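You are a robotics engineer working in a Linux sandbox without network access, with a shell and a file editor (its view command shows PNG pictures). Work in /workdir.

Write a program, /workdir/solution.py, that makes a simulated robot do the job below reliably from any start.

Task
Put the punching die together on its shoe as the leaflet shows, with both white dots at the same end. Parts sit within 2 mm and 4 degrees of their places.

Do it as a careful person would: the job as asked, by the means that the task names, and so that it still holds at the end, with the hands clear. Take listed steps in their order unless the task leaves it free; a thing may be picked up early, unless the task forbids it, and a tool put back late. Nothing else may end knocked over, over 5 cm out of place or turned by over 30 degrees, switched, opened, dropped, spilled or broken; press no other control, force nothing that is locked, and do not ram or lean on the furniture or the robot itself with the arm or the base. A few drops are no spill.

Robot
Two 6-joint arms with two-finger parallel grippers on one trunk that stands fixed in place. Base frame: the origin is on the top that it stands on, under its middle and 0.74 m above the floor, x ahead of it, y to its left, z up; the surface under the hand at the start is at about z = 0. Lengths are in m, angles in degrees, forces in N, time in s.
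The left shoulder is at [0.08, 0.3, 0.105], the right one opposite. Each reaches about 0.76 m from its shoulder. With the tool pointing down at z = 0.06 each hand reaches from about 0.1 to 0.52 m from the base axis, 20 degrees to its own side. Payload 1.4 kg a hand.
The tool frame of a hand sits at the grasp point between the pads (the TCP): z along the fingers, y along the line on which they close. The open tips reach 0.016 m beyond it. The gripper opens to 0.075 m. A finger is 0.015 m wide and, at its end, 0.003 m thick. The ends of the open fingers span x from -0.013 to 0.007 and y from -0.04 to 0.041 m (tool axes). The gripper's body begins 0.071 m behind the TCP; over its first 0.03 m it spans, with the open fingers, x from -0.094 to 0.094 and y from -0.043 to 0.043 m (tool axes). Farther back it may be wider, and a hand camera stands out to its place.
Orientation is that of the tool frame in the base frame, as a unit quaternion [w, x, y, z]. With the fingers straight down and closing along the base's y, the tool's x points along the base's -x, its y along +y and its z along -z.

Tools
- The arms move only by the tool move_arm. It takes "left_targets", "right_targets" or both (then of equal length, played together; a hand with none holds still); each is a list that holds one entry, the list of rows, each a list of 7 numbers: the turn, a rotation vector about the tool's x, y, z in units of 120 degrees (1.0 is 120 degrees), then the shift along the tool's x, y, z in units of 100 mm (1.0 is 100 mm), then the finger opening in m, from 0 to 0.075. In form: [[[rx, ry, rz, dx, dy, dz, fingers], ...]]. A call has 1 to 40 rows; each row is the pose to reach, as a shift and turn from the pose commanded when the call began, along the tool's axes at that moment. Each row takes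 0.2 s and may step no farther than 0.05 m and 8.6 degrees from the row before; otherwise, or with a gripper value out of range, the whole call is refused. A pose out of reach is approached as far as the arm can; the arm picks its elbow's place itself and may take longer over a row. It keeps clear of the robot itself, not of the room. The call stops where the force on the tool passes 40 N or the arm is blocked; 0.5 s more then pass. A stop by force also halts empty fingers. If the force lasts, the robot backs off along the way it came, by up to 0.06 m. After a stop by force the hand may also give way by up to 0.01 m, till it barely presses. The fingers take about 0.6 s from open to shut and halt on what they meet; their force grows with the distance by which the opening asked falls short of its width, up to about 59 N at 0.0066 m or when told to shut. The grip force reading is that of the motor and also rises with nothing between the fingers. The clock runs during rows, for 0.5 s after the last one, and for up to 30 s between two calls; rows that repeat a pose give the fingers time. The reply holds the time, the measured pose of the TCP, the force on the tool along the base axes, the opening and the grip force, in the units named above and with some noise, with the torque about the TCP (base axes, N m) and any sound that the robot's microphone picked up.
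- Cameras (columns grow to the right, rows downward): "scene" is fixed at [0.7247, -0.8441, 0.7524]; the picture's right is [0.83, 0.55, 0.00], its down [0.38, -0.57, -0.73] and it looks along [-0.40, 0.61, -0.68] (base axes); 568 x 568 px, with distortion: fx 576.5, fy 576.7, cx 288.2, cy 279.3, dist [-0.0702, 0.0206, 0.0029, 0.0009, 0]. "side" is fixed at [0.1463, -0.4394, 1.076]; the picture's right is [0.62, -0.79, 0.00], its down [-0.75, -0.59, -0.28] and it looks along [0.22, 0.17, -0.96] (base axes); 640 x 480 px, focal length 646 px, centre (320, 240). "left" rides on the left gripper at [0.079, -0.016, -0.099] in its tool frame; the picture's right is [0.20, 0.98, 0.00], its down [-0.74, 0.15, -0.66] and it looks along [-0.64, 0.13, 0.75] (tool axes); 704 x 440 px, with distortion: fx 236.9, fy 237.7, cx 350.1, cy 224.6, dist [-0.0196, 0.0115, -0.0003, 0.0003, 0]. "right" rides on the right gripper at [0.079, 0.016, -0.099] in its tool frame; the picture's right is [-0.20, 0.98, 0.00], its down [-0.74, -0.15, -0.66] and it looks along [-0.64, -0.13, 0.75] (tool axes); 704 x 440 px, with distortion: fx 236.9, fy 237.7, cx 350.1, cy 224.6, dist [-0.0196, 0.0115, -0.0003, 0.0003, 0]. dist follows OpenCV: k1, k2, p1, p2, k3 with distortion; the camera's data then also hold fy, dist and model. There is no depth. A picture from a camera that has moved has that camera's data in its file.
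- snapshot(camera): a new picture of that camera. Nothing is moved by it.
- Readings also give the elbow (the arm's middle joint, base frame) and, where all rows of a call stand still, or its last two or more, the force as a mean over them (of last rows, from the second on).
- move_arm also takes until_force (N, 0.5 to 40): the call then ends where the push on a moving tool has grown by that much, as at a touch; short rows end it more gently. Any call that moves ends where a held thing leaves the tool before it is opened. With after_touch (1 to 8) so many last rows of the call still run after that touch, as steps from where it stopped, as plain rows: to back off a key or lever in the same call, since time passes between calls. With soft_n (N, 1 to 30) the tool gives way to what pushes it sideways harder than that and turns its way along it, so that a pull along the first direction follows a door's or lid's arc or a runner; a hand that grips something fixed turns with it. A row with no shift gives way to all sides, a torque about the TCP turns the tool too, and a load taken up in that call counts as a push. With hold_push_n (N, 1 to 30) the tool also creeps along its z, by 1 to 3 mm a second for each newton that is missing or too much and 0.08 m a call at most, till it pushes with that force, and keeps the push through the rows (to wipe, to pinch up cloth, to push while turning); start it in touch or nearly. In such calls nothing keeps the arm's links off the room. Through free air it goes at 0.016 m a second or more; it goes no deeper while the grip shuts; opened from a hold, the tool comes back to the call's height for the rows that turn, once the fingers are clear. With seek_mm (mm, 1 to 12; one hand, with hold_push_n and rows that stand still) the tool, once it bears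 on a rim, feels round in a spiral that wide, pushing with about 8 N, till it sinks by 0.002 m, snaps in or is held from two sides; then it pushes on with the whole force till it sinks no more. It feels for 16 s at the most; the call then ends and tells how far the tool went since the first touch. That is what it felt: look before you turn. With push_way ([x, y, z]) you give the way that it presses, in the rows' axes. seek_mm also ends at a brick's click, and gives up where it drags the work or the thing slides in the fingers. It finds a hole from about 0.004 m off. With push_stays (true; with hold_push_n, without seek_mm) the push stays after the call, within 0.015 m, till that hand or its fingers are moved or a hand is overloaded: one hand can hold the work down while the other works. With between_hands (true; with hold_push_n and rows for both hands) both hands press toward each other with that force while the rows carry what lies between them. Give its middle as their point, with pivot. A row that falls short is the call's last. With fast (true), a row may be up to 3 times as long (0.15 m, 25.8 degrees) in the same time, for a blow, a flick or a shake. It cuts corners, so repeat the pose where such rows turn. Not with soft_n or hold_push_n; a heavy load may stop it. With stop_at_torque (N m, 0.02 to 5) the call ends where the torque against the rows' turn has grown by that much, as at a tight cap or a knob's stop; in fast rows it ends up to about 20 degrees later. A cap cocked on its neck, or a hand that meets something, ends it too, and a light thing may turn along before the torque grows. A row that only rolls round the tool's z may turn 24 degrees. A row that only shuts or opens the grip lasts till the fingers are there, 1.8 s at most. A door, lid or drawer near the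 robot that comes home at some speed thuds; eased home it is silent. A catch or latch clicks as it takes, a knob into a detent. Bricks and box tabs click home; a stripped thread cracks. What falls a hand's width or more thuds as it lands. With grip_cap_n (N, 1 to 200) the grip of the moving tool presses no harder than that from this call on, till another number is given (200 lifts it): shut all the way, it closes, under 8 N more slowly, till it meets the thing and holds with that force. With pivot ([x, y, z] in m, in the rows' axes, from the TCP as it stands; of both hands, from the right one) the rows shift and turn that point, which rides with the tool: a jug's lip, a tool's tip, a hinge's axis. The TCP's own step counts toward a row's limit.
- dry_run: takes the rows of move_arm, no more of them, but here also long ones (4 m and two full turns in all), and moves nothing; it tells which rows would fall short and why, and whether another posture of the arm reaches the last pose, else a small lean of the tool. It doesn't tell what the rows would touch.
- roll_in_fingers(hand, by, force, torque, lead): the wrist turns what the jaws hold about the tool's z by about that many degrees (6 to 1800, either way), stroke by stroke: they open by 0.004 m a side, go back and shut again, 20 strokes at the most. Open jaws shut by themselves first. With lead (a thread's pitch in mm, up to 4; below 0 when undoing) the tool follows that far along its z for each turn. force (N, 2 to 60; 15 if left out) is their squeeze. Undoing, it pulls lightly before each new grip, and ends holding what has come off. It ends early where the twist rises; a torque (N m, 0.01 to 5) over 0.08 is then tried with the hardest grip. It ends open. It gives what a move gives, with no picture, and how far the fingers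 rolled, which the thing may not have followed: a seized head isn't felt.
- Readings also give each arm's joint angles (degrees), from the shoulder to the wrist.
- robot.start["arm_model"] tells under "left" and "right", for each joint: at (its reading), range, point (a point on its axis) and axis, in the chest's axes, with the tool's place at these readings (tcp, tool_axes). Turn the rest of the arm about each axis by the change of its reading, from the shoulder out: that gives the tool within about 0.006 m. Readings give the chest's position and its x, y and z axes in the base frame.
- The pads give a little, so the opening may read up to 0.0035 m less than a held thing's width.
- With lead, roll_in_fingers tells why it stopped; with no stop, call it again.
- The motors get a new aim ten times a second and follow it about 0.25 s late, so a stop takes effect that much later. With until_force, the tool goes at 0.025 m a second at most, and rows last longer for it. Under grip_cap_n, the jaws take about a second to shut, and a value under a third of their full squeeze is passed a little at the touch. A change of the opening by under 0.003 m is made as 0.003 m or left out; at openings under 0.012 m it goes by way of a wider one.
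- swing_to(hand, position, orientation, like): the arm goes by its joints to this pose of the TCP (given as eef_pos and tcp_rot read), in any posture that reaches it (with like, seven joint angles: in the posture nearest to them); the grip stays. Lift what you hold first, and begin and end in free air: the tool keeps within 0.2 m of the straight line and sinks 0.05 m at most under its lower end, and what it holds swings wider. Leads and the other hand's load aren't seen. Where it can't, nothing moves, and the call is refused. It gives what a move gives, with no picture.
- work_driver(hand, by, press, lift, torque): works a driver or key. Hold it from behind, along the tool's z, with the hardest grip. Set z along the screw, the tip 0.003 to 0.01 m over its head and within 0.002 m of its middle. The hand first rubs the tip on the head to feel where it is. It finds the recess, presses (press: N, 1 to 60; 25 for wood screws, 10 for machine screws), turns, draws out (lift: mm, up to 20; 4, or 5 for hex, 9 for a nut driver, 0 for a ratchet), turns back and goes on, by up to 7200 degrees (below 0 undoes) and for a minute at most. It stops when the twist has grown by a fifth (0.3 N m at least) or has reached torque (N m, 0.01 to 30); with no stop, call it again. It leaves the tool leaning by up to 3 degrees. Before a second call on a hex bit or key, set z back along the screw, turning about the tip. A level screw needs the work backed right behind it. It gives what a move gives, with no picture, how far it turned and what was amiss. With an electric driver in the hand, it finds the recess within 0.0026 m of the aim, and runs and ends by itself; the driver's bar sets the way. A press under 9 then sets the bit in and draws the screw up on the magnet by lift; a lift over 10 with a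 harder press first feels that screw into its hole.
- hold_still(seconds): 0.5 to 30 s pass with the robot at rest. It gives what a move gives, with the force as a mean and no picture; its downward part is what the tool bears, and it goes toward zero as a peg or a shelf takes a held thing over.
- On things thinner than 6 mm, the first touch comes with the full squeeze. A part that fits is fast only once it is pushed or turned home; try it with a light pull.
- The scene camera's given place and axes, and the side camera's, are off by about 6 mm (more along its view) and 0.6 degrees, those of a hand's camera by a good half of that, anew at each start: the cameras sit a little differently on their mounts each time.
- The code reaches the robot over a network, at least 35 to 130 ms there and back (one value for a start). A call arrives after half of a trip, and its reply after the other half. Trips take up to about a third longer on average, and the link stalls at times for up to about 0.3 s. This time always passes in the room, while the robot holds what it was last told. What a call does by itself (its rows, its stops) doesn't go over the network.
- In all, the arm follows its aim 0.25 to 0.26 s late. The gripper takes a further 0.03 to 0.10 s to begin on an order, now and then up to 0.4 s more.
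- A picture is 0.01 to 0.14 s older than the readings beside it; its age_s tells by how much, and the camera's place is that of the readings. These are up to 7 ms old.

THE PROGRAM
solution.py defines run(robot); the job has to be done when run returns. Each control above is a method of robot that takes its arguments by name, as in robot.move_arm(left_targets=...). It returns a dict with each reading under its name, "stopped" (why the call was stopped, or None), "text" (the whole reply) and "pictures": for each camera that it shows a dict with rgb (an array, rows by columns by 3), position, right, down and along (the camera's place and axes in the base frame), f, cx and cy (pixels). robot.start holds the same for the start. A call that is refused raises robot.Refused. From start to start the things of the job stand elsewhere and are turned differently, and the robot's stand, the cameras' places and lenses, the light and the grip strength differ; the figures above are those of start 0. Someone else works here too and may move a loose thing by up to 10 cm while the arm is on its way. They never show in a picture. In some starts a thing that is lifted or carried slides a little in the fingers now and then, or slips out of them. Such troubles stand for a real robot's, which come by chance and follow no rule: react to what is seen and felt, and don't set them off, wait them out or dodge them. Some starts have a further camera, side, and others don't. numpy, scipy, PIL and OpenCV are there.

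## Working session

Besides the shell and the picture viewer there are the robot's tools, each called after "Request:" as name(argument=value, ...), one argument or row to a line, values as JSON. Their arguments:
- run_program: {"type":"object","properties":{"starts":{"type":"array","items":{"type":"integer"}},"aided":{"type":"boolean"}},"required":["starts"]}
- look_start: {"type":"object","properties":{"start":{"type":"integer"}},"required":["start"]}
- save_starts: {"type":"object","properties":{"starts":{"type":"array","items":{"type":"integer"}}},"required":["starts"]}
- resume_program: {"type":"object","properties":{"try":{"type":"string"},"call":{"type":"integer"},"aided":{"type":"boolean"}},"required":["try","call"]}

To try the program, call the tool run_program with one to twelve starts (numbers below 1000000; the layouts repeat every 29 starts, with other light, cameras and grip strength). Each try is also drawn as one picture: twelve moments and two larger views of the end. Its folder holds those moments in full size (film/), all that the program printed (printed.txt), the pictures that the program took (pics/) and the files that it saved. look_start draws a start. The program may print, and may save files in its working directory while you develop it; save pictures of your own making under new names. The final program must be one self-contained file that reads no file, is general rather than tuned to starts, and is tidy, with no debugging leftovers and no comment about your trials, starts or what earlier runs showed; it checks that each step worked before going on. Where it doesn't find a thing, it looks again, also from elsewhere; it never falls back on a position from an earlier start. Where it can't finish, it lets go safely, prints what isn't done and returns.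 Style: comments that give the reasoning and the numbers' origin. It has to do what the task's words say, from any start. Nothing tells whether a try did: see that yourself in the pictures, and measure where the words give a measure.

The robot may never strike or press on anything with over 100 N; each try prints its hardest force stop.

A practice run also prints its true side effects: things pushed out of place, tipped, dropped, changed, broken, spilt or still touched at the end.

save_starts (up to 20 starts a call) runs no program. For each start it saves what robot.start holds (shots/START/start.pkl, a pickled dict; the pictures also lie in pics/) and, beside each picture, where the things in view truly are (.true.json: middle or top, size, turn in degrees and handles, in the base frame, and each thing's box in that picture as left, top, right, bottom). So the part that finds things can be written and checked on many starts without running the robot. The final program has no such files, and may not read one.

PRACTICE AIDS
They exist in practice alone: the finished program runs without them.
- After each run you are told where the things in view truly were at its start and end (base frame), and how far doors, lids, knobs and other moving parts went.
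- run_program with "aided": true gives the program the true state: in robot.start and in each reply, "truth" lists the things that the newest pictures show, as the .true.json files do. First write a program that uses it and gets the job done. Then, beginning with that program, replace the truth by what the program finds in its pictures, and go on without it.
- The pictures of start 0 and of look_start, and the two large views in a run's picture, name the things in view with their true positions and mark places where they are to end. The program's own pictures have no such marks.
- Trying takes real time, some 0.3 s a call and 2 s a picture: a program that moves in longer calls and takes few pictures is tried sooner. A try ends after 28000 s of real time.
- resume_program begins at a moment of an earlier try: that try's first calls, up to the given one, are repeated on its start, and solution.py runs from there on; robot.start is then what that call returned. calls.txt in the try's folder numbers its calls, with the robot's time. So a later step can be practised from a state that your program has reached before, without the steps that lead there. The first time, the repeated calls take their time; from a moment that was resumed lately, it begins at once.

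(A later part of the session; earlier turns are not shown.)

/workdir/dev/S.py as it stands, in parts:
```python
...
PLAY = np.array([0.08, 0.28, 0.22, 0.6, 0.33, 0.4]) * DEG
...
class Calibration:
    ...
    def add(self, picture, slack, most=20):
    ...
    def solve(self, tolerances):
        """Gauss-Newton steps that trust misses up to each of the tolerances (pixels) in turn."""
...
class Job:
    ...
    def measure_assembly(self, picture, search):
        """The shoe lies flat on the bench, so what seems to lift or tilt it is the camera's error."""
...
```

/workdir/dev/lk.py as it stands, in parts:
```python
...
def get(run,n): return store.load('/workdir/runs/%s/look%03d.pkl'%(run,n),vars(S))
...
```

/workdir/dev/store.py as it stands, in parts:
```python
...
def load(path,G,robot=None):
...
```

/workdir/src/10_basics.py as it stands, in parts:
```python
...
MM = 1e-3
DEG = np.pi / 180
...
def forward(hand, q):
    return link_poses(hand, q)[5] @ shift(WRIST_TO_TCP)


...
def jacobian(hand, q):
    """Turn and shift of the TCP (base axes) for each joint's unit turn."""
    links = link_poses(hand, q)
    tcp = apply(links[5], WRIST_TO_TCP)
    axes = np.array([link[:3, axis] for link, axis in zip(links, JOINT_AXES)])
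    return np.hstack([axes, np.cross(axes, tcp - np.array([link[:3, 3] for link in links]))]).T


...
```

View /workdir/start0/pics/000_scene.png

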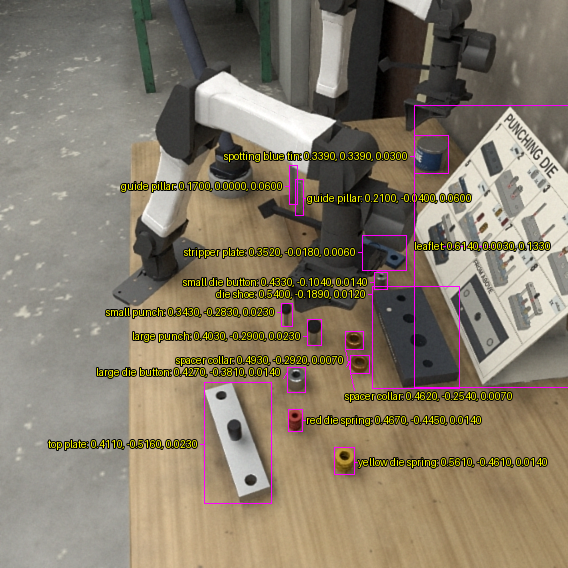

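```bash
cd /workdir && grep -v "look\|truth" runs/017_start0/trace.txt | awk '$1>=224' | grep -v "fit guide\|held wide" | cut -c1-140 | sed 's/doubt.*//; s/ eq \[[^]]*\]//' | head -150
```

```text
224   fit assembly shoe sup 0.67 n 226 x [0.0 -0.0 -0.0] [0.1 -0.0 0.2] -0.01 
224   fit seated collar sup 0.63 n 64 x [0.1 -0.0 0.0] [-0.0 0.1 -0.2] -0.03 
224 CHECKPOINT
224 PLAN stripper plate 0 at [0.356 -0.020] right cost 5.1 pitch 35 drop 0  t 376
225  travel right [53 16 105 40 28 60] err [-0.4 -0.5 -1.0] bias [0.0 0.1 -0.1 -0.0 0.1 0.1]
226   fit loose stripper plate sup 0.81 n 301 x [-0.0 -0.0 -0.1] [1.5 0.4 0.0] -0.00 
227  down  z31.9 rtz [-0.9 0.4 -1.0] turn [-0.1 0.2 -0.1] Fz 1
228  glide z13.2 rtz [0.0 -0.4 0.0] turn [0.1 -0.3 -0.0] Fz 3
229  push  z8.1 rtz [0.9 -1.0 -0.6] turn [0.1 -0.1 -0.1] Fz -0
230   note width 35.7 of 36.0
231   fit loose stripper plate sup 0.71 n 236 x [-0.0 -0.0 -0.0] [0.1 0.2 0.1] -0.05 
231   held off (tool axes) [-0.2 -0.0 0.0] [-0.2 0.1 0.8]
232  glide z34.6 rtz [-5.9 1.7 -1.4] turn [-0.7 1.3 0.3] Fz -5
234  travel right [19 44 40 80 30 67] err [2.1 0.6 -2.8] bias [0.1 -0.3 -0.1 -1.0 1.0 0.1]
235   fit held stripper plate sup 0.75 n 237 x [-0.1 -0.2 -0.0] [-0.1 0.1 0.1] -0.01 
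235   fit assembly shoe sup 0.72 n 45 x [-0.0 0.0 -0.2] [1.7 -0.5 -0.2] -0.06 
236  down  z117.0 rtz [3.0 1.6 1.9] turn [0.6 -0.6 -0.0] Fz -10
237   fit held stripper plate sup 0.73 n 237 x [-0.0 0.0 -0.0] [-0.1 0.0 0.0] -0.03 
237   fit assembly shoe sup 0.71 n 47 x [-0.0 0.0 0.0] [-0.1 -0.1 -0.3] -0.08 
238  down  z115.0 rtz [-1.2 0.3 -3.3] turn [-0.0 0.3 -0.1] Fz -3
239  down  z115.0 rtz [1.9 0.6 3.2] turn [0.2 -0.5 -0.0] Fz -2
240  down  z115.0 rtz [-1.8 -0.2 -3.3] turn [-0.2 0.5 -0.0] Fz 0
241  down  z115.0 rtz [-0.6 -0.3 -1.1] turn [-0.1 0.1 0.0] Fz -7
242  push  z110.5 rtz [-0.5 -0.4 -0.1] turn [-0.1 0.3 0.0] Fz -1
243  push  z105.0 rtz [1.0 0.5 2.3] turn [0.1 -0.3 0.1] Fz -9
243   note try 0 offset [0. 0.] tried [-0.36 -0.44] lag 2.3
244  push  z82.0 rtz [0.7 0.4 2.0] turn [0.0 -0.2 0.1] Fz -7
245  push  z59.0 rtz [0.8 0.4 0.7] turn [0.1 -0.0 0.0] Fz -7
246  push  z36.0 rtz [0.0 -0.4 6.3] turn [-0.7 -0.3 0.1] Fz 8
249  glide z134.4 rtz [2.9 -0.6 5.8] turn [-0.4 -1.1 0.1] Fz -5
250   fit assembly shoe sup 0.71 n 181 x [-0.2 0.1 0.6] [-0.4 0.3 -0.7] -0.05 
250   fit seated stripper plate sup 0.73 n 172 x [-0.4 -0.2 0.3] [0.0 0.3 5.3] 0.03 
250 CHECKPOINT
250 PLAN red spring -25 at [0.469 -0.448] right cost 0.3 pitch 15 drop 0  t 455
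251  travel right [-21 30 78 57 -1 4] err [-0.5 -3.3 -0.2] bias [0.1 -0.2 0.4 -0.2 0.3 0.1]
252   fit loose red spring sup 0.93 n 102 x [0.0 -0.0 -0.0] [1.6 1.3 0.0] -0.04 
253  down  z45.9 rtz [-0.5 -0.1 -0.8] turn [-0.2 0.2 -0.0] Fz 2
254  glide z23.3 rtz [-0.8 0.2 -0.8] turn [0.1 0.1 0.0] Fz 2
255  push  z17.2 rtz [-0.6 0.7 -1.6] turn [0.0 -0.1 0.1] Fz -1
256   note width 18.6 of 20.0
257   fit loose red spring sup 0.76 n 81 x [0.0 -0.0 -0.0] [-0.2 0.2 0.0] 0.01 
257   held off (tool axes) [-0.1 -0.4 0.0] [-1.2 -0.1 0.5]
258  glide z41.2 rtz [-0.2 1.2 2.3] turn [0.1 0.1 0.1] Fz -2
259  travel right [15 46 47 72 -1 6] err [2.4 -0.4 0.0] bias [0.0 0.1 0.0 0.3 0.1 0.1]
260   fit held red spring sup 0.77 n 79 x [0.0 -0.1 0.0] [0.2 -0.0 0.0] -0.15 
260   fit assembly shoe sup 0.50 n 623 x [0.1 0.2 -0.1] [-0.1 0.7 0.4] 0.01 
261  down  z54.0 rtz [-1.0 -0.1 2.0] turn [-0.0 -0.0 0.1] Fz -2
262   fit held red spring sup 0.74 n 80 x [0.0 -0.1 0.0] [0.1 -0.0 0.0] -0.15 
262   fit assembly shoe sup 0.52 n 598 x [-0.0 0.4 0.1] [-0.7 -0.1 0.5] -0.04 
263  down  z52.0 rtz [-2.2 -0.6 2.1] turn [-0.3 0.1 -0.1] Fz 6
264  down  z52.0 rtz [-0.8 0.1 -0.5] turn [0.2 0.2 0.2] Fz 7
265  down  z52.0 rtz [-0.7 -0.1 -0.5] turn [0.1 0.2 0.1] Fz 7
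266  down  z52.0 rtz [0.5 0.4 -0.2] turn [-0.0 -0.1 -0.3] Fz -2
267  push  z47.5 rtz [0.2 0.2 3.0] turn [0.0 -0.2 -0.3] Fz 5
268  push  z42.0 rtz [-0.1 -0.2 7.0] turn [0.1 -0.5 -0.3] Fz 14
268   note try 0 offset [0. 0.] tried [0.18 0.2 ] lag 7.0
269  push  z44.0 rtz [-0.3 -0.7 4.9] turn [-0.0 -0.1 -0.4] Fz 10
272  glide z81.0 rtz [-0.7 -0.9 -3.4] turn [-0.1 0.7 -0.3] Fz -4
273   fit assembly shoe sup 0.51 n 594 x [0.1 0.0 -0.3] [0.3 0.3 -0.3] -0.05 
273   fit seated red spring sup 0.61 n 95 x [-0.0 -0.2 0.0] [-0.1 0.2 5.9] -0.24 
273 CHECKPOINT
273 PLAN yellow spring 25 at [0.562 -0.465] right cost 1.1 pitch 20 drop 0  t 525
275  travel right [-19 50 45 65 -1 5] err [4.3 -2.3 -0.7] bias [0.1 -0.6 0.8 -0.0 -0.1 0.0]
276   fit loose yellow spring sup 0.78 n 129 x [0.0 -0.0 -0.0] [2.4 2.0 0.0] -0.02 
277  down  z46.2 rtz [-0.0 0.9 3.3] turn [0.1 -0.4 0.1] Fz -3
278  glide z23.6 rtz [0.7 -0.5 -3.1] turn [0.0 0.2 0.1] Fz -2
279  push  z17.5 rtz [0.1 -0.3 -0.9] turn [-0.1 0.0 0.0] Fz -2
280   note width 24.6 of 26.0
281   fit loose yellow spring sup 0.69 n 104 x [-0.0 -0.0 0.0] [0.5 1.6 0.0] -0.02 
281   held off (tool axes) [-0.0 -0.1 -0.4] [1.2 -0.1 0.7]
282  glide z42.1 rtz [-4.7 0.7 2.2] turn [0.2 0.7 0.0] Fz -1
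283  travel right [11 51 38 75 11 41] err [4.9 1.9 1.2] bias [0.0 -0.7 1.5 -0.4 0.1 0.1]
284   fit held yellow spring sup 0.73 n 104 x [0.0 -0.4 -0.0] [0.1 -0.1 0.1] -0.13 
284   fit assembly shoe sup 0.58 n 328 x [0.0 -0.1 0.0] [0.2 0.3 -0.8] -0.23 
285  down  z54.0 rtz [-2.8 -0.7 1.2] turn [0.0 -0.0 0.2] Fz 6
286   fit held yellow spring sup 0.61 n 104 x [0.0 -0.3 -0.0] [0.0 -0.0 0.0] -0.10 
286   fit assembly shoe sup 0.57 n 408 x [0.1 0.0 0.1] [-0.3 0.0 -0.4] -0.21 
287  down  z52.0 rtz [-0.9 0.2 -0.4] turn [0.0 0.2 0.2] Fz 5
288  down  z52.0 rtz [-0.6 -0.2 -0.8] turn [0.0 0.3 -0.4] Fz 3
289  down  z52.0 rtz [1.2 -0.2 1.3] turn [-0.1 -0.5 0.1] Fz 3
290  down  z52.0 rtz [0.1 0.4 -0.4] turn [0.2 0.0 0.1] Fz -2
291  push  z47.5 rtz [-0.3 0.4 2.5] turn [0.2 0.1 0.1] Fz 9
292  push  z42.0 rtz [-0.3 -0.2 6.4] turn [-0.0 -0.3 0.0] Fz 14
292   note try 0 offset [0. 0.] tried [-0.39  0.33] lag 6.4
293  push  z44.0 rtz [-0.2 -0.1 4.3] turn [-0.2 0.0 0.1] Fz 5
296  glide z80.3 rtz [-3.3 -0.6 -5.3] turn [-0.3 1.3 -0.3] Fz 2
297   fit assembly shoe sup 0.57 n 442 x [-0.0 -0.1 -0.3] [1.0 0.3 0.4] -0.22 
297   fit seated yellow spring sup 0.76 n 115 x [0.1 0.2 -0.0] [0.1 -0.1 4.8] -0.17 
297 CHECKPOINT
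297 PLAN small punch -25 at [0.345 -0.285] right cost 2.6 pitch 20 drop 0  t 591
298  travel right [2 -9 121 48 -1 7] err [2.3 -0.8 2.5] bias [0.3 -0.1 0.1 -0.5 0.3 0.3]
299   fit loose small punch sup 0.76 n 94 x [0.0 -0.0 -0.0] [2.5 1.2 -0.0] -0.10 
300  down  z66.4 rtz [1.0 -0.3 -1.9] turn [-0.1 -0.3 -0.3] Fz -2
301  glide z48.0 rtz [-0.8 0.6 0.1] turn [-0.0 0.2 0.2] Fz 3
302  push  z43.0 rtz [-1.2 0.1 -0.3] turn [-0.1 0.3 0.1] Fz 2
303   note width 16.5 of 18.0
304   fit loose small punch sup 0.68 n 81 x [-0.0 -0.0 -0.0] [0.1 0.0 -0.0] -0.04 
304   held off (tool axes) [-0.1 0.3 -0.0] [1.0 -0.2 -0.4]
305  glide z33.5 rtz [-0.5 -0.5 1.8] turn [-0.1 0.1 0.1] Fz -2
306  travel right [15 43 41 77 -1 7] err [-0.8 1.7 0.4] bias [0.1 -0.2 0.3 -0.6 0.2 0.1]
307   fit held small punch sup 0.65 n 82 x [-0.1 0.2 -0.0] [-0.1 -0.1 -0.0] -0.00 
307   fit assembly shoe sup 0.57 n 717 x [-0.1 0.4 0.3] [-0.8 -0.0 -0.1] 0.03 
308  down  z79.0 rtz [3.5 -0.8 1.6] turn [0.0 -0.9 0.2] Fz -4
309   fit held small punch sup 0.56 n 82 x [0.0 -0.0 0.0] [0.0 0.0 -0.0] -0.04 
309   fit assembly shoe sup 0.56 n 713 x [-0.1 0.3 -0.0] [0.2 0.1 -0.1] -0.02 
310  down  z77.0 rtz [-2.2 0.1 -2.3] turn [-0.1 0.4 0.2] Fz 3
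311  down  z77.0 rtz [-1.8 0.3 1.8] turn [-0.0 0.2 -0.3] Fz -4
312  down  z77.0 rtz [0.4 -0.7 -1.4] turn [0.0 -0.0 -0.0] Fz 4
313  down  z77.0 rtz [0.1 -0.0 -0.9] turn [-0.1 0.0 0.3] Fz 3
314  push  z72.5 rtz [-0.0 0.3 -0.5] turn [-0.1 0.1 0.3] Fz 3
315  push  z67.0 rtz [0.0 0.1 -0.3] turn [-0.1 -0.1 -0.2] Fz 3
315   note try 0 offset [0. 0.] tried [-0.08  0.26] lag -0.3
316  push  z51.5 rtz [0.1 0.4 -0.3] turn [-0.1 -0.0 -0.3] Fz 3
317  push  z36.0 rtz [0.6 0.7 11.2] turn [0.2 -1.1 -0.3] Fz 15
320  glide z132.0 rtz [-0.0 -0.6 1.8] turn [0.1 0.1 -0.4] Fz -5
321   fit assembly shoe sup 0.55 n 687 x [-0.2 0.3 -0.1] [-0.1 0.1 0.4] -0.11 
321   fit seated small punch sup 0.10 n 23 x [0.0 0.0 -0.0] [-0.0 -0.0 -1.0] -0.01 
321 CHECKPOINT
321 PLAN large punch 25 at [0.406 -0.293] right cost 2.9 pitch 25 drop 0  t 643
322  travel right [0 -0 114 42 -2 5] err [-0.6 0.2 -0.7] bias [0.1 -0.0 0.4 -0.3 0.1 0.0]
323   fit loose large punch sup 0.75 n 111 x [0.0 -0.0 0.0] [2.8 1.4 -0.1] -0.23 
324  down  z66.7 rtz [-0.9 -0.6 -2.7] turn [-0.1 0.2 0.1] Fz -0
325  glide z48.3 rtz [-1.2 0.0 -1.9] turn [-0.1 0.2 0.1] Fz -1
326  push  z43.2 rtz [-0.8 0.4 -0.7] turn [-0.1 0.1 0.1] Fz -2
327   note width 22.6 of 24.0
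328   fit loose large punch sup 0.72 n 104 x [0.0 -0.0 -0.0] [-0.0 -0.1 -0.0] -0.21 
328   held off (tool axes) [-0.1 0.2 -0.1] [0.6 -0.2 -0.0]
329  glide z33.7 rtz [-1.3 0.3 2.0] turn [0.0 0.3 0.1] Fz -3
330  travel right [9 43 42 70 -3 2] err [2.1 1.4 0.0] bias [0.1 -0.1 0.1 -0.1 0.2 0.1]
331   fit held large punch sup 0.79 n 105 x [-0.1 -0.1 -0.0] [-0.1 -0.0 -0.1] -0.19 
331   fit assembly shoe sup 0.51 n 521 x [-0.3 0.1 -0.1] [0.3 0.6 -0.6] -0.05 
332  down  z79.0 rtz [-1.5 0.3 -1.4] turn [-0.2 0.3 0.1] Fz 4
333   fit held large punch sup 0.79 n 87 x [0.0 -0.0 -0.0] [0.0 0.0 -0.0] -0.18 
333   fit assembly shoe sup 0.52 n 555 x [-0.3 0.3 -0.1] [0.5 0.6 -0.9] -0.03 
334  down  z77.0 rtz [0.3 -0.3 1.4] turn [-0.0 -0.2 -0.2] Fz -4
335  push  z72.5 rtz [-1.9 0.3 -1.4] turn [-0.1 0.4 -0.2] Fz 3
336  push  z67.0 rtz [-1.4 0.2 -0.8] turn [-0.1 0.3 -0.2] Fz 3
336   note try 0 offset [0. 0.] tried [-1.96 -0.06] lag -0.8
337  push  z51.5 rtz [-1.5 0.2 -1.6] turn [-0.1 0.1 -0.2] Fz 2
338  push  z36.0 rtz [-0.6 0.0 5.7] turn [-0.1 -0.6 -0.2] Fz 9
341  glide z132.1 rtz [-1.1 -0.6 -0.4] turn [0.1 0.3 -0.2] Fz 3
342   fit assembly shoe sup 0.54 n 481 x [-0.2 0.3 -0.0] [0.8 -0.1 -0.8] -0.16 
342   fit seated large punch sup 0.77 n 62 x [0.2 0.1 -0.0] [0.1 -0.0 4.8] -0.08 
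342 CHECKPOINT
342 PLAN top plate 0 at [0.412 -0.519] right cost 2.3 pitch 25 drop 0  t 682
343  travel right [-38 20 89 55 -21 -45] err [-0.1 -1.0 -0.0] bias [0.1 -0.1 0.2 -0.2 -0.1 0.2]
344   fit loose top plate sup 0.65 n 262 x [-0.0 0.0 0.1] [-2.1 -3.3 -0.0] 0.02 
345  down  z62.0 rtz [-0.0 -0.2 -1.2] turn [0.1 0.1 0.3] Fz 1
346  glide z35.9 rtz [0.4 1.1 -0.1] turn [-0.1 -0.1 -0.2] Fz 3
347  push  z28.7 rtz [-0.3 0.0 -0.4] turn [0.0 0.0 -0.2] Fz 2
```

View /workdir/v/leaf.png

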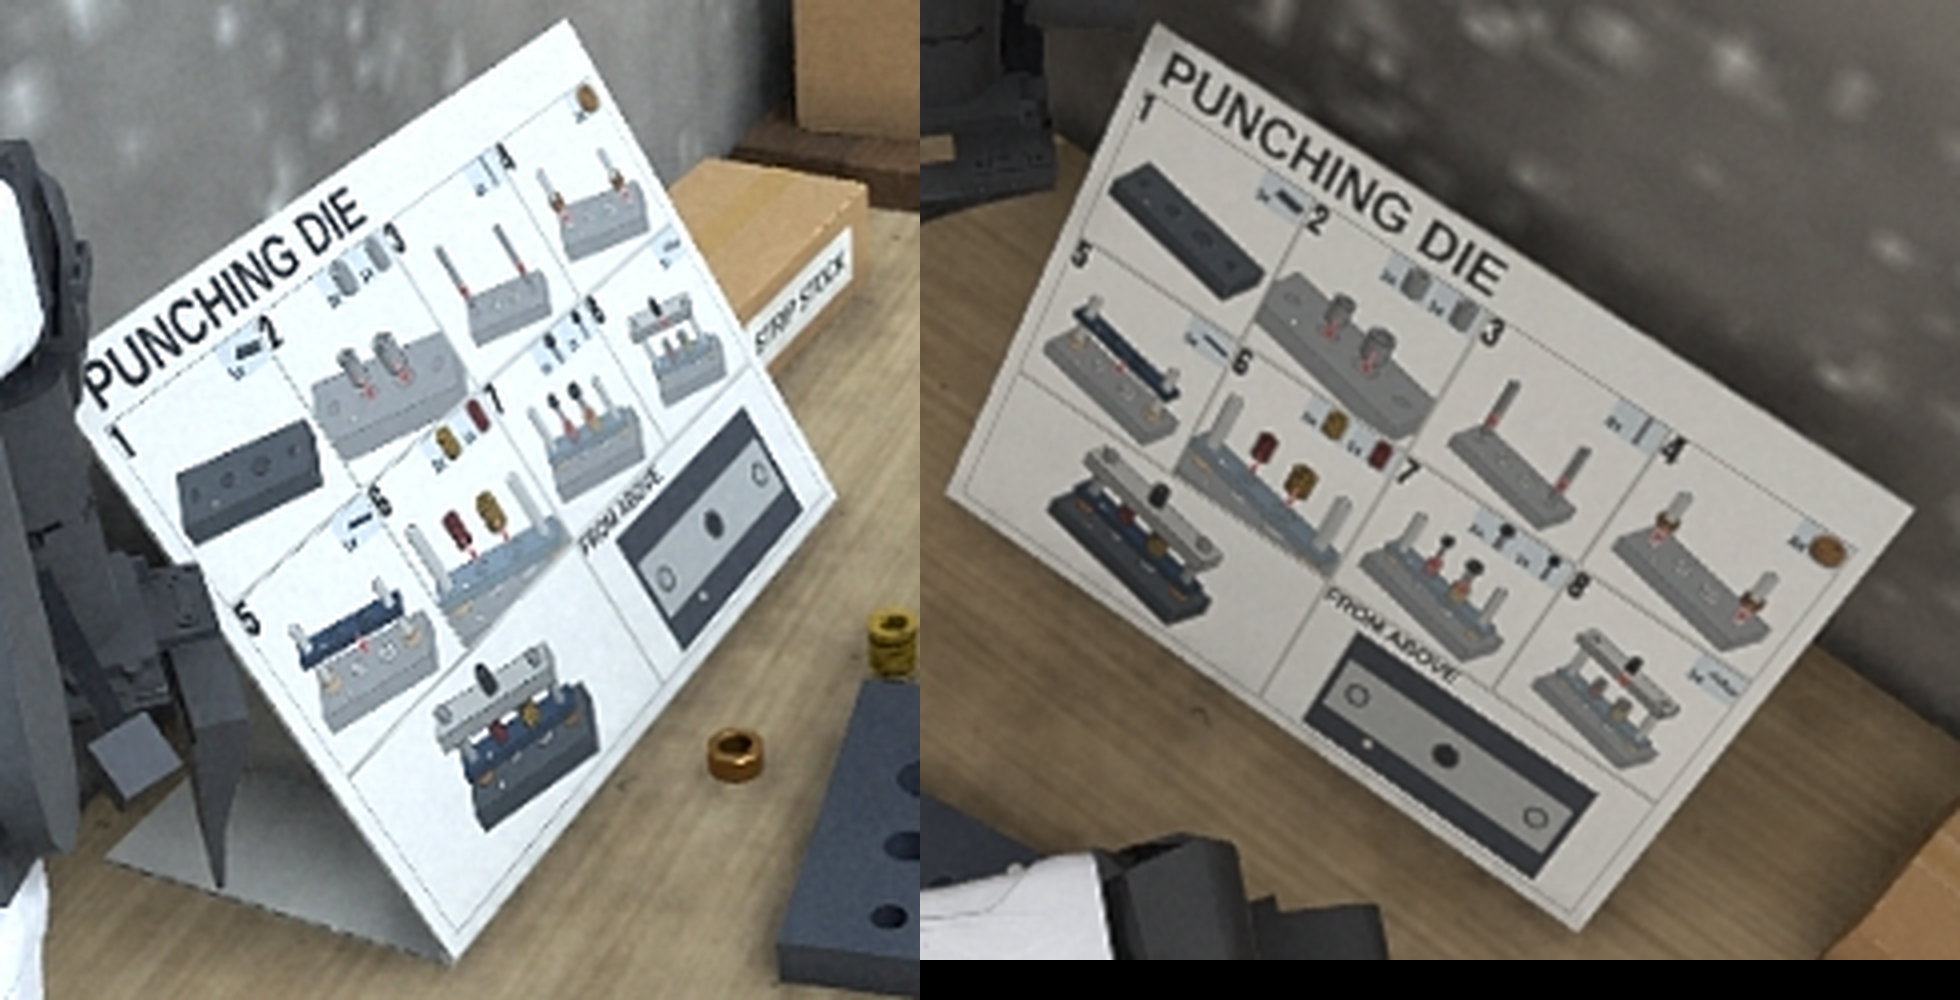

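```bash
cd /workdir && cat > dev/st.py <<'E'
from lk import *
import pickle
L=pickle.load(open('/workdir/runs/%s/steers.pkl'%sys.argv[1],'rb'))
for w,h,g,q,a,way,free,k,n in L:
    if int(sys.argv[2])<=n<=int(sys.argv[3]):
        d=(forward(h,a)[:3,3]-forward(h,q)[:3,3])/MM;hd=q[0]
        print(n,w,'q-goal',((q-g)/DEG)[1:5],'aim-q',((a-q)/DEG)[1:5],'way',way[1:5].astype(int),'cart r z %.1f %.1f'%(d[0]*np.cos(hd)+d[1]*np.sin(hd),d[2]))
E
python3 dev/st.py 017_start0 234 245; python3 dev/st.py 017_start0 308 315;  python3 dev/st.py 017_start0 160 173
cat > dev/prof.py <<'E'
from lk import *
import cProfile,pstats,time
job=store.load('/workdir/runs/017_start0/cp342.pkl',vars(S));p=get('017_start0',333)[1];p.arm=job.arms[0]
print(len(job.calibration.pictures),sum(map(len,job.calibration.links)))
pr=cProfile.Profile();pr.enable()
job.calibration.add(p,.02,5);job.calibration.solve((4,1.5,.6,.6));job.measure_assembly(p,0)
pr.disable();pstats.Stats(pr).sort_stats('cumtime').print_stats(9)
E
python3 dev/prof.py | cut -c1-130 | grep -v '^$'
```

```text
234 travel q-goal [ 0.47 -0.26 -0.33 -0.44] aim-q [-0.08 -0.16 -1.45  1.45] way [ 1 -1 -1  1] cart r z 6.3 4.0
236 down q-goal [ 0.09 -0.54 -0.29 -0.33] aim-q [-0.62  0.69 -1.31  1.02] way [-1  1 -1 -1] cart r z 2.4 3.7
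238 down q-goal [-0.18  1.   -0.44 -0.01] aim-q [-0.41 -0.54 -1.02  0.93] way [-1  1 -1 -1] cart r z 4.8 7.7
239 down q-goal [ 0.25 -1.12  0.39 -0.01] aim-q [-0.74  0.8  -1.56  0.93] way [-1  1 -1 -1] cart r z 2.9 4.2
240 down q-goal [-0.12  0.88 -0.24 -0.01] aim-q [-0.53 -0.3  -1.17  0.93] way [-1  1 -1 -1] cart r z 4.6 7.6
241 down q-goal [-0.16  0.52 -0.27  0.02] aim-q [-0.43 -0.6  -1.02  0.91] way [-1  1 -1 -1] cart r z 5.0 8.3
242 steer q-goal [ 0.27 -0.49  0.46 -0.  ] aim-q [-0.78  0.12 -1.62  0.92] way [-1  1 -1 -1] cart r z 5.3 8.0
243 steer q-goal [ 0.05 -0.55  0.18 -0.  ] aim-q [-0.55  0.17 -1.34  0.92] way [-1  1 -1 -1] cart r z 4.0 5.6
244 steer q-goal [ 0.06 -0.52  0.28  0.  ] aim-q [-0.57  0.15 -1.44  0.92] way [-1  1 -1 -1] cart r z 4.6 6.0
245 steer q-goal [ 0.17 -0.46  0.23 -0.07] aim-q [-0.68  0.09 -1.39  0.99] way [-1  1 -1 -1] cart r z 4.9 7.2
308 down q-goal [-0.35  0.4  -0.97  0.16] aim-q [-0.09  0.13 -0.18  0.33] way [-1  1 -1  1] cart r z 0.4 0.3
310 down q-goal [-0.16  0.73 -0.13 -0.12] aim-q [-0.04 -0.4  -0.2   0.54] way [-1  1 -1  1] cart r z 2.1 2.4
311 down q-goal [ 0.02 -0.52  0.73  0.07] aim-q [-0.14  0.34 -1.    0.4 ] way [-1  1 -1  1] cart r z 3.1 0.1
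312 down q-goal [-0.09  0.49 -0.45 -0.04] aim-q [-0.04 -0.37 -0.4   0.47] way [-1  1 -1  1] cart r z 2.8 2.4
313 down q-goal [ 0.05  0.12 -0.14 -0.02] aim-q [-0.13 -0.27 -0.41  0.47] way [-1  1 -1  1] cart r z 2.5 2.7
314 steer q-goal [ 0.26 -0.35  0.23 -0.01] aim-q [-0.37  0.14 -0.71  0.47] way [-1  1 -1  1] cart r z 2.5 2.7
315 steer q-goal [-0.13  0.29 -0.23  0.18] aim-q [ 0.02 -0.49 -0.25  0.29] way [-1  1 -1  1] cart r z 2.6 2.5
160 down q-goal [-0.3   0.44  0.01  0.09] aim-q [-0.3  -0.02 -1.04  0.14] way [-1  1 -1  1] cart r z 4.1 4.4
162 down q-goal [ 0.17  0.13  0.23 -0.21] aim-q [-0.58  0.07 -1.26  0.39] way [-1  1 -1  1] cart r z 4.6 6.6
163 down q-goal [-0.2   0.4  -0.05 -0.38] aim-q [-0.29 -0.26 -1.09  0.67] way [-1  1 -1  1] cart r z 5.0 5.7
164 down q-goal [ 0.29 -0.5   0.36  0.01] aim-q [-0.68  0.43 -1.48  0.56] way [-1  1 -1  1] cart r z 4.3 5.8
165 down q-goal [-0.12 -0.24 -0.07 -0.16] aim-q [-0.46  0.45 -1.26  0.73] way [-1  1 -1  1] cart r z 3.5 3.4
166 steer q-goal [-0.28  0.28  0.01 -0.16] aim-q [-0.24  0.05 -1.3   0.81] way [-1  1 -1  1] cart r z 5.0 3.8
167 steer q-goal [-0.63 -0.05  0.4  -0.1 ] aim-q [ 0.11  0.38 -1.69  0.75] way [-1  1 -1  1] cart r z 5.6 -0.6
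169 down q-goal [-0.45  1.02 -0.52  0.21] aim-q [-0.07 -0.69 -0.77  0.44] way [-1  1 -1  1] cart r z 5.1 5.8
171 down q-goal [ 0.22 -0.49  0.29  0.07] aim-q [-0.39  0.02 -1.21  0.47] way [-1  1 -1  1] cart r z 4.6 5.2
172 steer q-goal [ 0.41 -0.63  0.37  0.17] aim-q [-0.7   0.42 -1.44  0.33] way [-1  1 -1  1] cart r z 4.2 6.0
173 steer q-goal [ 0.33 -0.48  0.2   0.29] aim-q [-0.62  0.27 -1.26  0.21] way [-1  1 -1  1] cart r z 4.0 5.9
84 16424
         212442 function calls (212374 primitive calls) in 0.683 seconds
   Ordered by: cumulative time
   List reduced from 369 to 9 due to restriction <9>
   ncalls  tottime  percall  cumtime  percall filename:lineno(function)
        1    0.027    0.027    0.283    0.283 /workdir/dev/S.py:685(solve)
        1    0.002    0.002    0.283    0.283 /workdir/dev/S.py:637(add)
        1    0.006    0.006    0.213    0.213 /workdir/dev/S.py:568(find_grain)
        1    0.000    0.000    0.117    0.117 /workdir/dev/S.py:1460(measure_assembly)
        1    0.000    0.000    0.116    0.116 /workdir/dev/S.py:805(__init__)
        4    0.029    0.007    0.114    0.028 /workdir/dev/S.py:658(grain_equations)
       39    0.000    0.000    0.100    0.003 /workdir/dev/S.py:815(<genexpr>)
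       36    0.005    0.000    0.100    0.003 /workdir/dev/S.py:731(visible_edges)
      173    0.006    0.000    0.092    0.001 /workdir/dev/S.py:650(cameras)
```

```bash
cd /workdir && cat > dev/gain.py <<'E'
from lk import *
import pickle
from scipy.optimize import minimize
M={'small button':.07,'large button':.1,'pillar':.175,'collar':.046,'stripper plate':.5,'top plate':.46,'red spring':.03,'yellow spring':.05,'small punch':.034,'large punch':.073,None:0}
K=np.array([430,430,430,15,15,15.])
RS=[[s for s in pickle.load(open('/workdir/runs/%s/steers.pkl'%r,'rb')) if s[6]] for r in sys.argv[1:]]
PRE=[[(w,jacobian(h,q),a-q,way,M[k],q[0]) for w,h,g,q,a,way,free,k,n in L] for L in RS]
def ev(x,show=False):
    gt,gg,gd,gd1,ms=x[:5];play=x[5:11]*DEG;E=[]
    for L in PRE:
        b=np.zeros(6);last=None
        for w,J,lag,way,m,hd in L:
            e=lag-play*way-ms*m*9.81*J[5]/K-b;c=J[3:]@e/MM
            if w=='down': E.append((c[0]*np.cos(hd)+c[1]*np.sin(hd),c[1]*np.cos(hd)-c[0]*np.sin(hd),c[2],last=='down'))
            b=b+e*dict(travel=gt,steer=gg,down=gd if last=='down' else gd1)[w];last=w
    E=np.array(E)
    if show: print(x.round(2),'first',E[E[:,3]==0,:3].std(0),'later',E[E[:,3]==1,:3].std(0),len(E))
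    return (E[:,:2]**2).sum(1).mean()+.2*(E[:,2]**2).mean()
x0=np.r_[.7,.7,.7,.7,0,PLAY/DEG];ev(x0,1);x0[4]=1;ev(x0,1)
r=minimize(lambda g:ev(np.r_[g,x0[5:]]),x0[:5],method='Nelder-Mead');ev(np.r_[r.x,x0[5:]],1)
r=minimize(ev,np.r_[r.x,x0[5:]],method='Powell');ev(r.x,1)
E
python3 dev/gain.py 017_start0
```

```text
[0.7  0.7  0.7  0.7  0.   0.08 0.28 0.22 0.6  0.33 0.4 ] first [1.29 0.68 1.32] later [1.05 0.38 1.4 ] 74
[0.7  0.7  0.7  0.7  1.   0.08 0.28 0.22 0.6  0.33 0.4 ] first [1.35 0.65 1.39] later [1.1  0.37 1.4 ] 74
[0.2  0.05 0.31 0.29 0.77 0.08 0.28 0.22 0.6  0.33 0.4 ] first [1.04 0.58 1.37] later [1.02 0.4  1.47] 74
[ 0.92  0.84  0.66  0.79 -8.5   0.02  0.16  0.03  0.31  0.16  0.3 ] first [0.86 0.53 0.96] later [0.84 0.43 1.35] 74
```

```bash
cd /workdir && cat >> dev/gain.py <<'E'
f=lambda p:np.r_[p[:4],1,p[4:]]
r=minimize(lambda p:ev(f(p)),np.r_[.3,.1,.3,.3,PLAY/DEG],method='L-BFGS-B',bounds=[(0,1)]*10);ev(f(r.x),1)
ev(f(np.r_[.3,.15,.35,.35,.05,.2,.15,.4,.22,.35]),1)
E
python3 dev/gain.py 017_start0 | tail -2; python3 - <<'E'
import sys;sys.path.insert(0,'/workdir/dev')
from lk import *
import pickle
L=pickle.load(open('/workdir/runs/017_start0/steers.pkl','rb'))
from collections import defaultdict
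D=defaultdict(list)
for w,h,g,q,a,way,free,k,n in L:
    if free: D[k].append(np.r_[(a-q-PLAY*way)/DEG,jacobian(h,q)[5,3:5]*9.81/15/DEG])
for k,v in D.items(): print(k,len(v),np.mean(v,0))
E
```

```text
[0.38 0.21 0.43 0.44 1.   0.02 0.15 0.03 0.26 0.28 1.  ] first [0.97 0.55 0.95] later [1.07 0.37 1.39] 74
[0.3  0.15 0.35 0.35 1.   0.05 0.2  0.15 0.4  0.22 0.35] first [1.11 0.48 1.06] later [1.07 0.37 1.4 ] 74
None 50 [ 0.07 -0.1   0.1  -0.1   0.08  0.06 -1.57 -0.16]
small button 15 [-0.01 -0.02 -0.19  0.11  0.01  0.11 -0.78 -0.28]
large button 8 [-0.01  0.1  -0.41  0.12 -0.05  0.06 -0.8  -0.3 ]
pillar 15 [ 0.06 -0.16 -0.12 -0.42  0.08  0.17 -2.17 -0.23]
collar 8 [ 0.02 -0.    0.12 -0.14  0.09  0.07 -2.38 -0.23]
stripper plate 7 [ 0.03 -0.22 -0.16 -0.75  1.18 -0.1  -1.85  1.71]
red spring 7 [ 0.02  0.42 -0.13 -0.01  0.09  0.18 -0.8  -0.31]
yellow spring 7 [ 0.08  0.18  0.19 -0.05  0.21  0.23 -1.33  0.02]
small punch 7 [ 0.1   0.1  -0.13 -0.05  0.12  0.19 -1.54 -0.3 ]
large punch 4 [ 0.07 -0.05  0.12 -0.29  0.11  0.13 -2.31 -0.31]
top plate 8 [ 0.15 -0.09 -0.15 -0.63  0.28  0.14 -2.14 -0.2 ]
```

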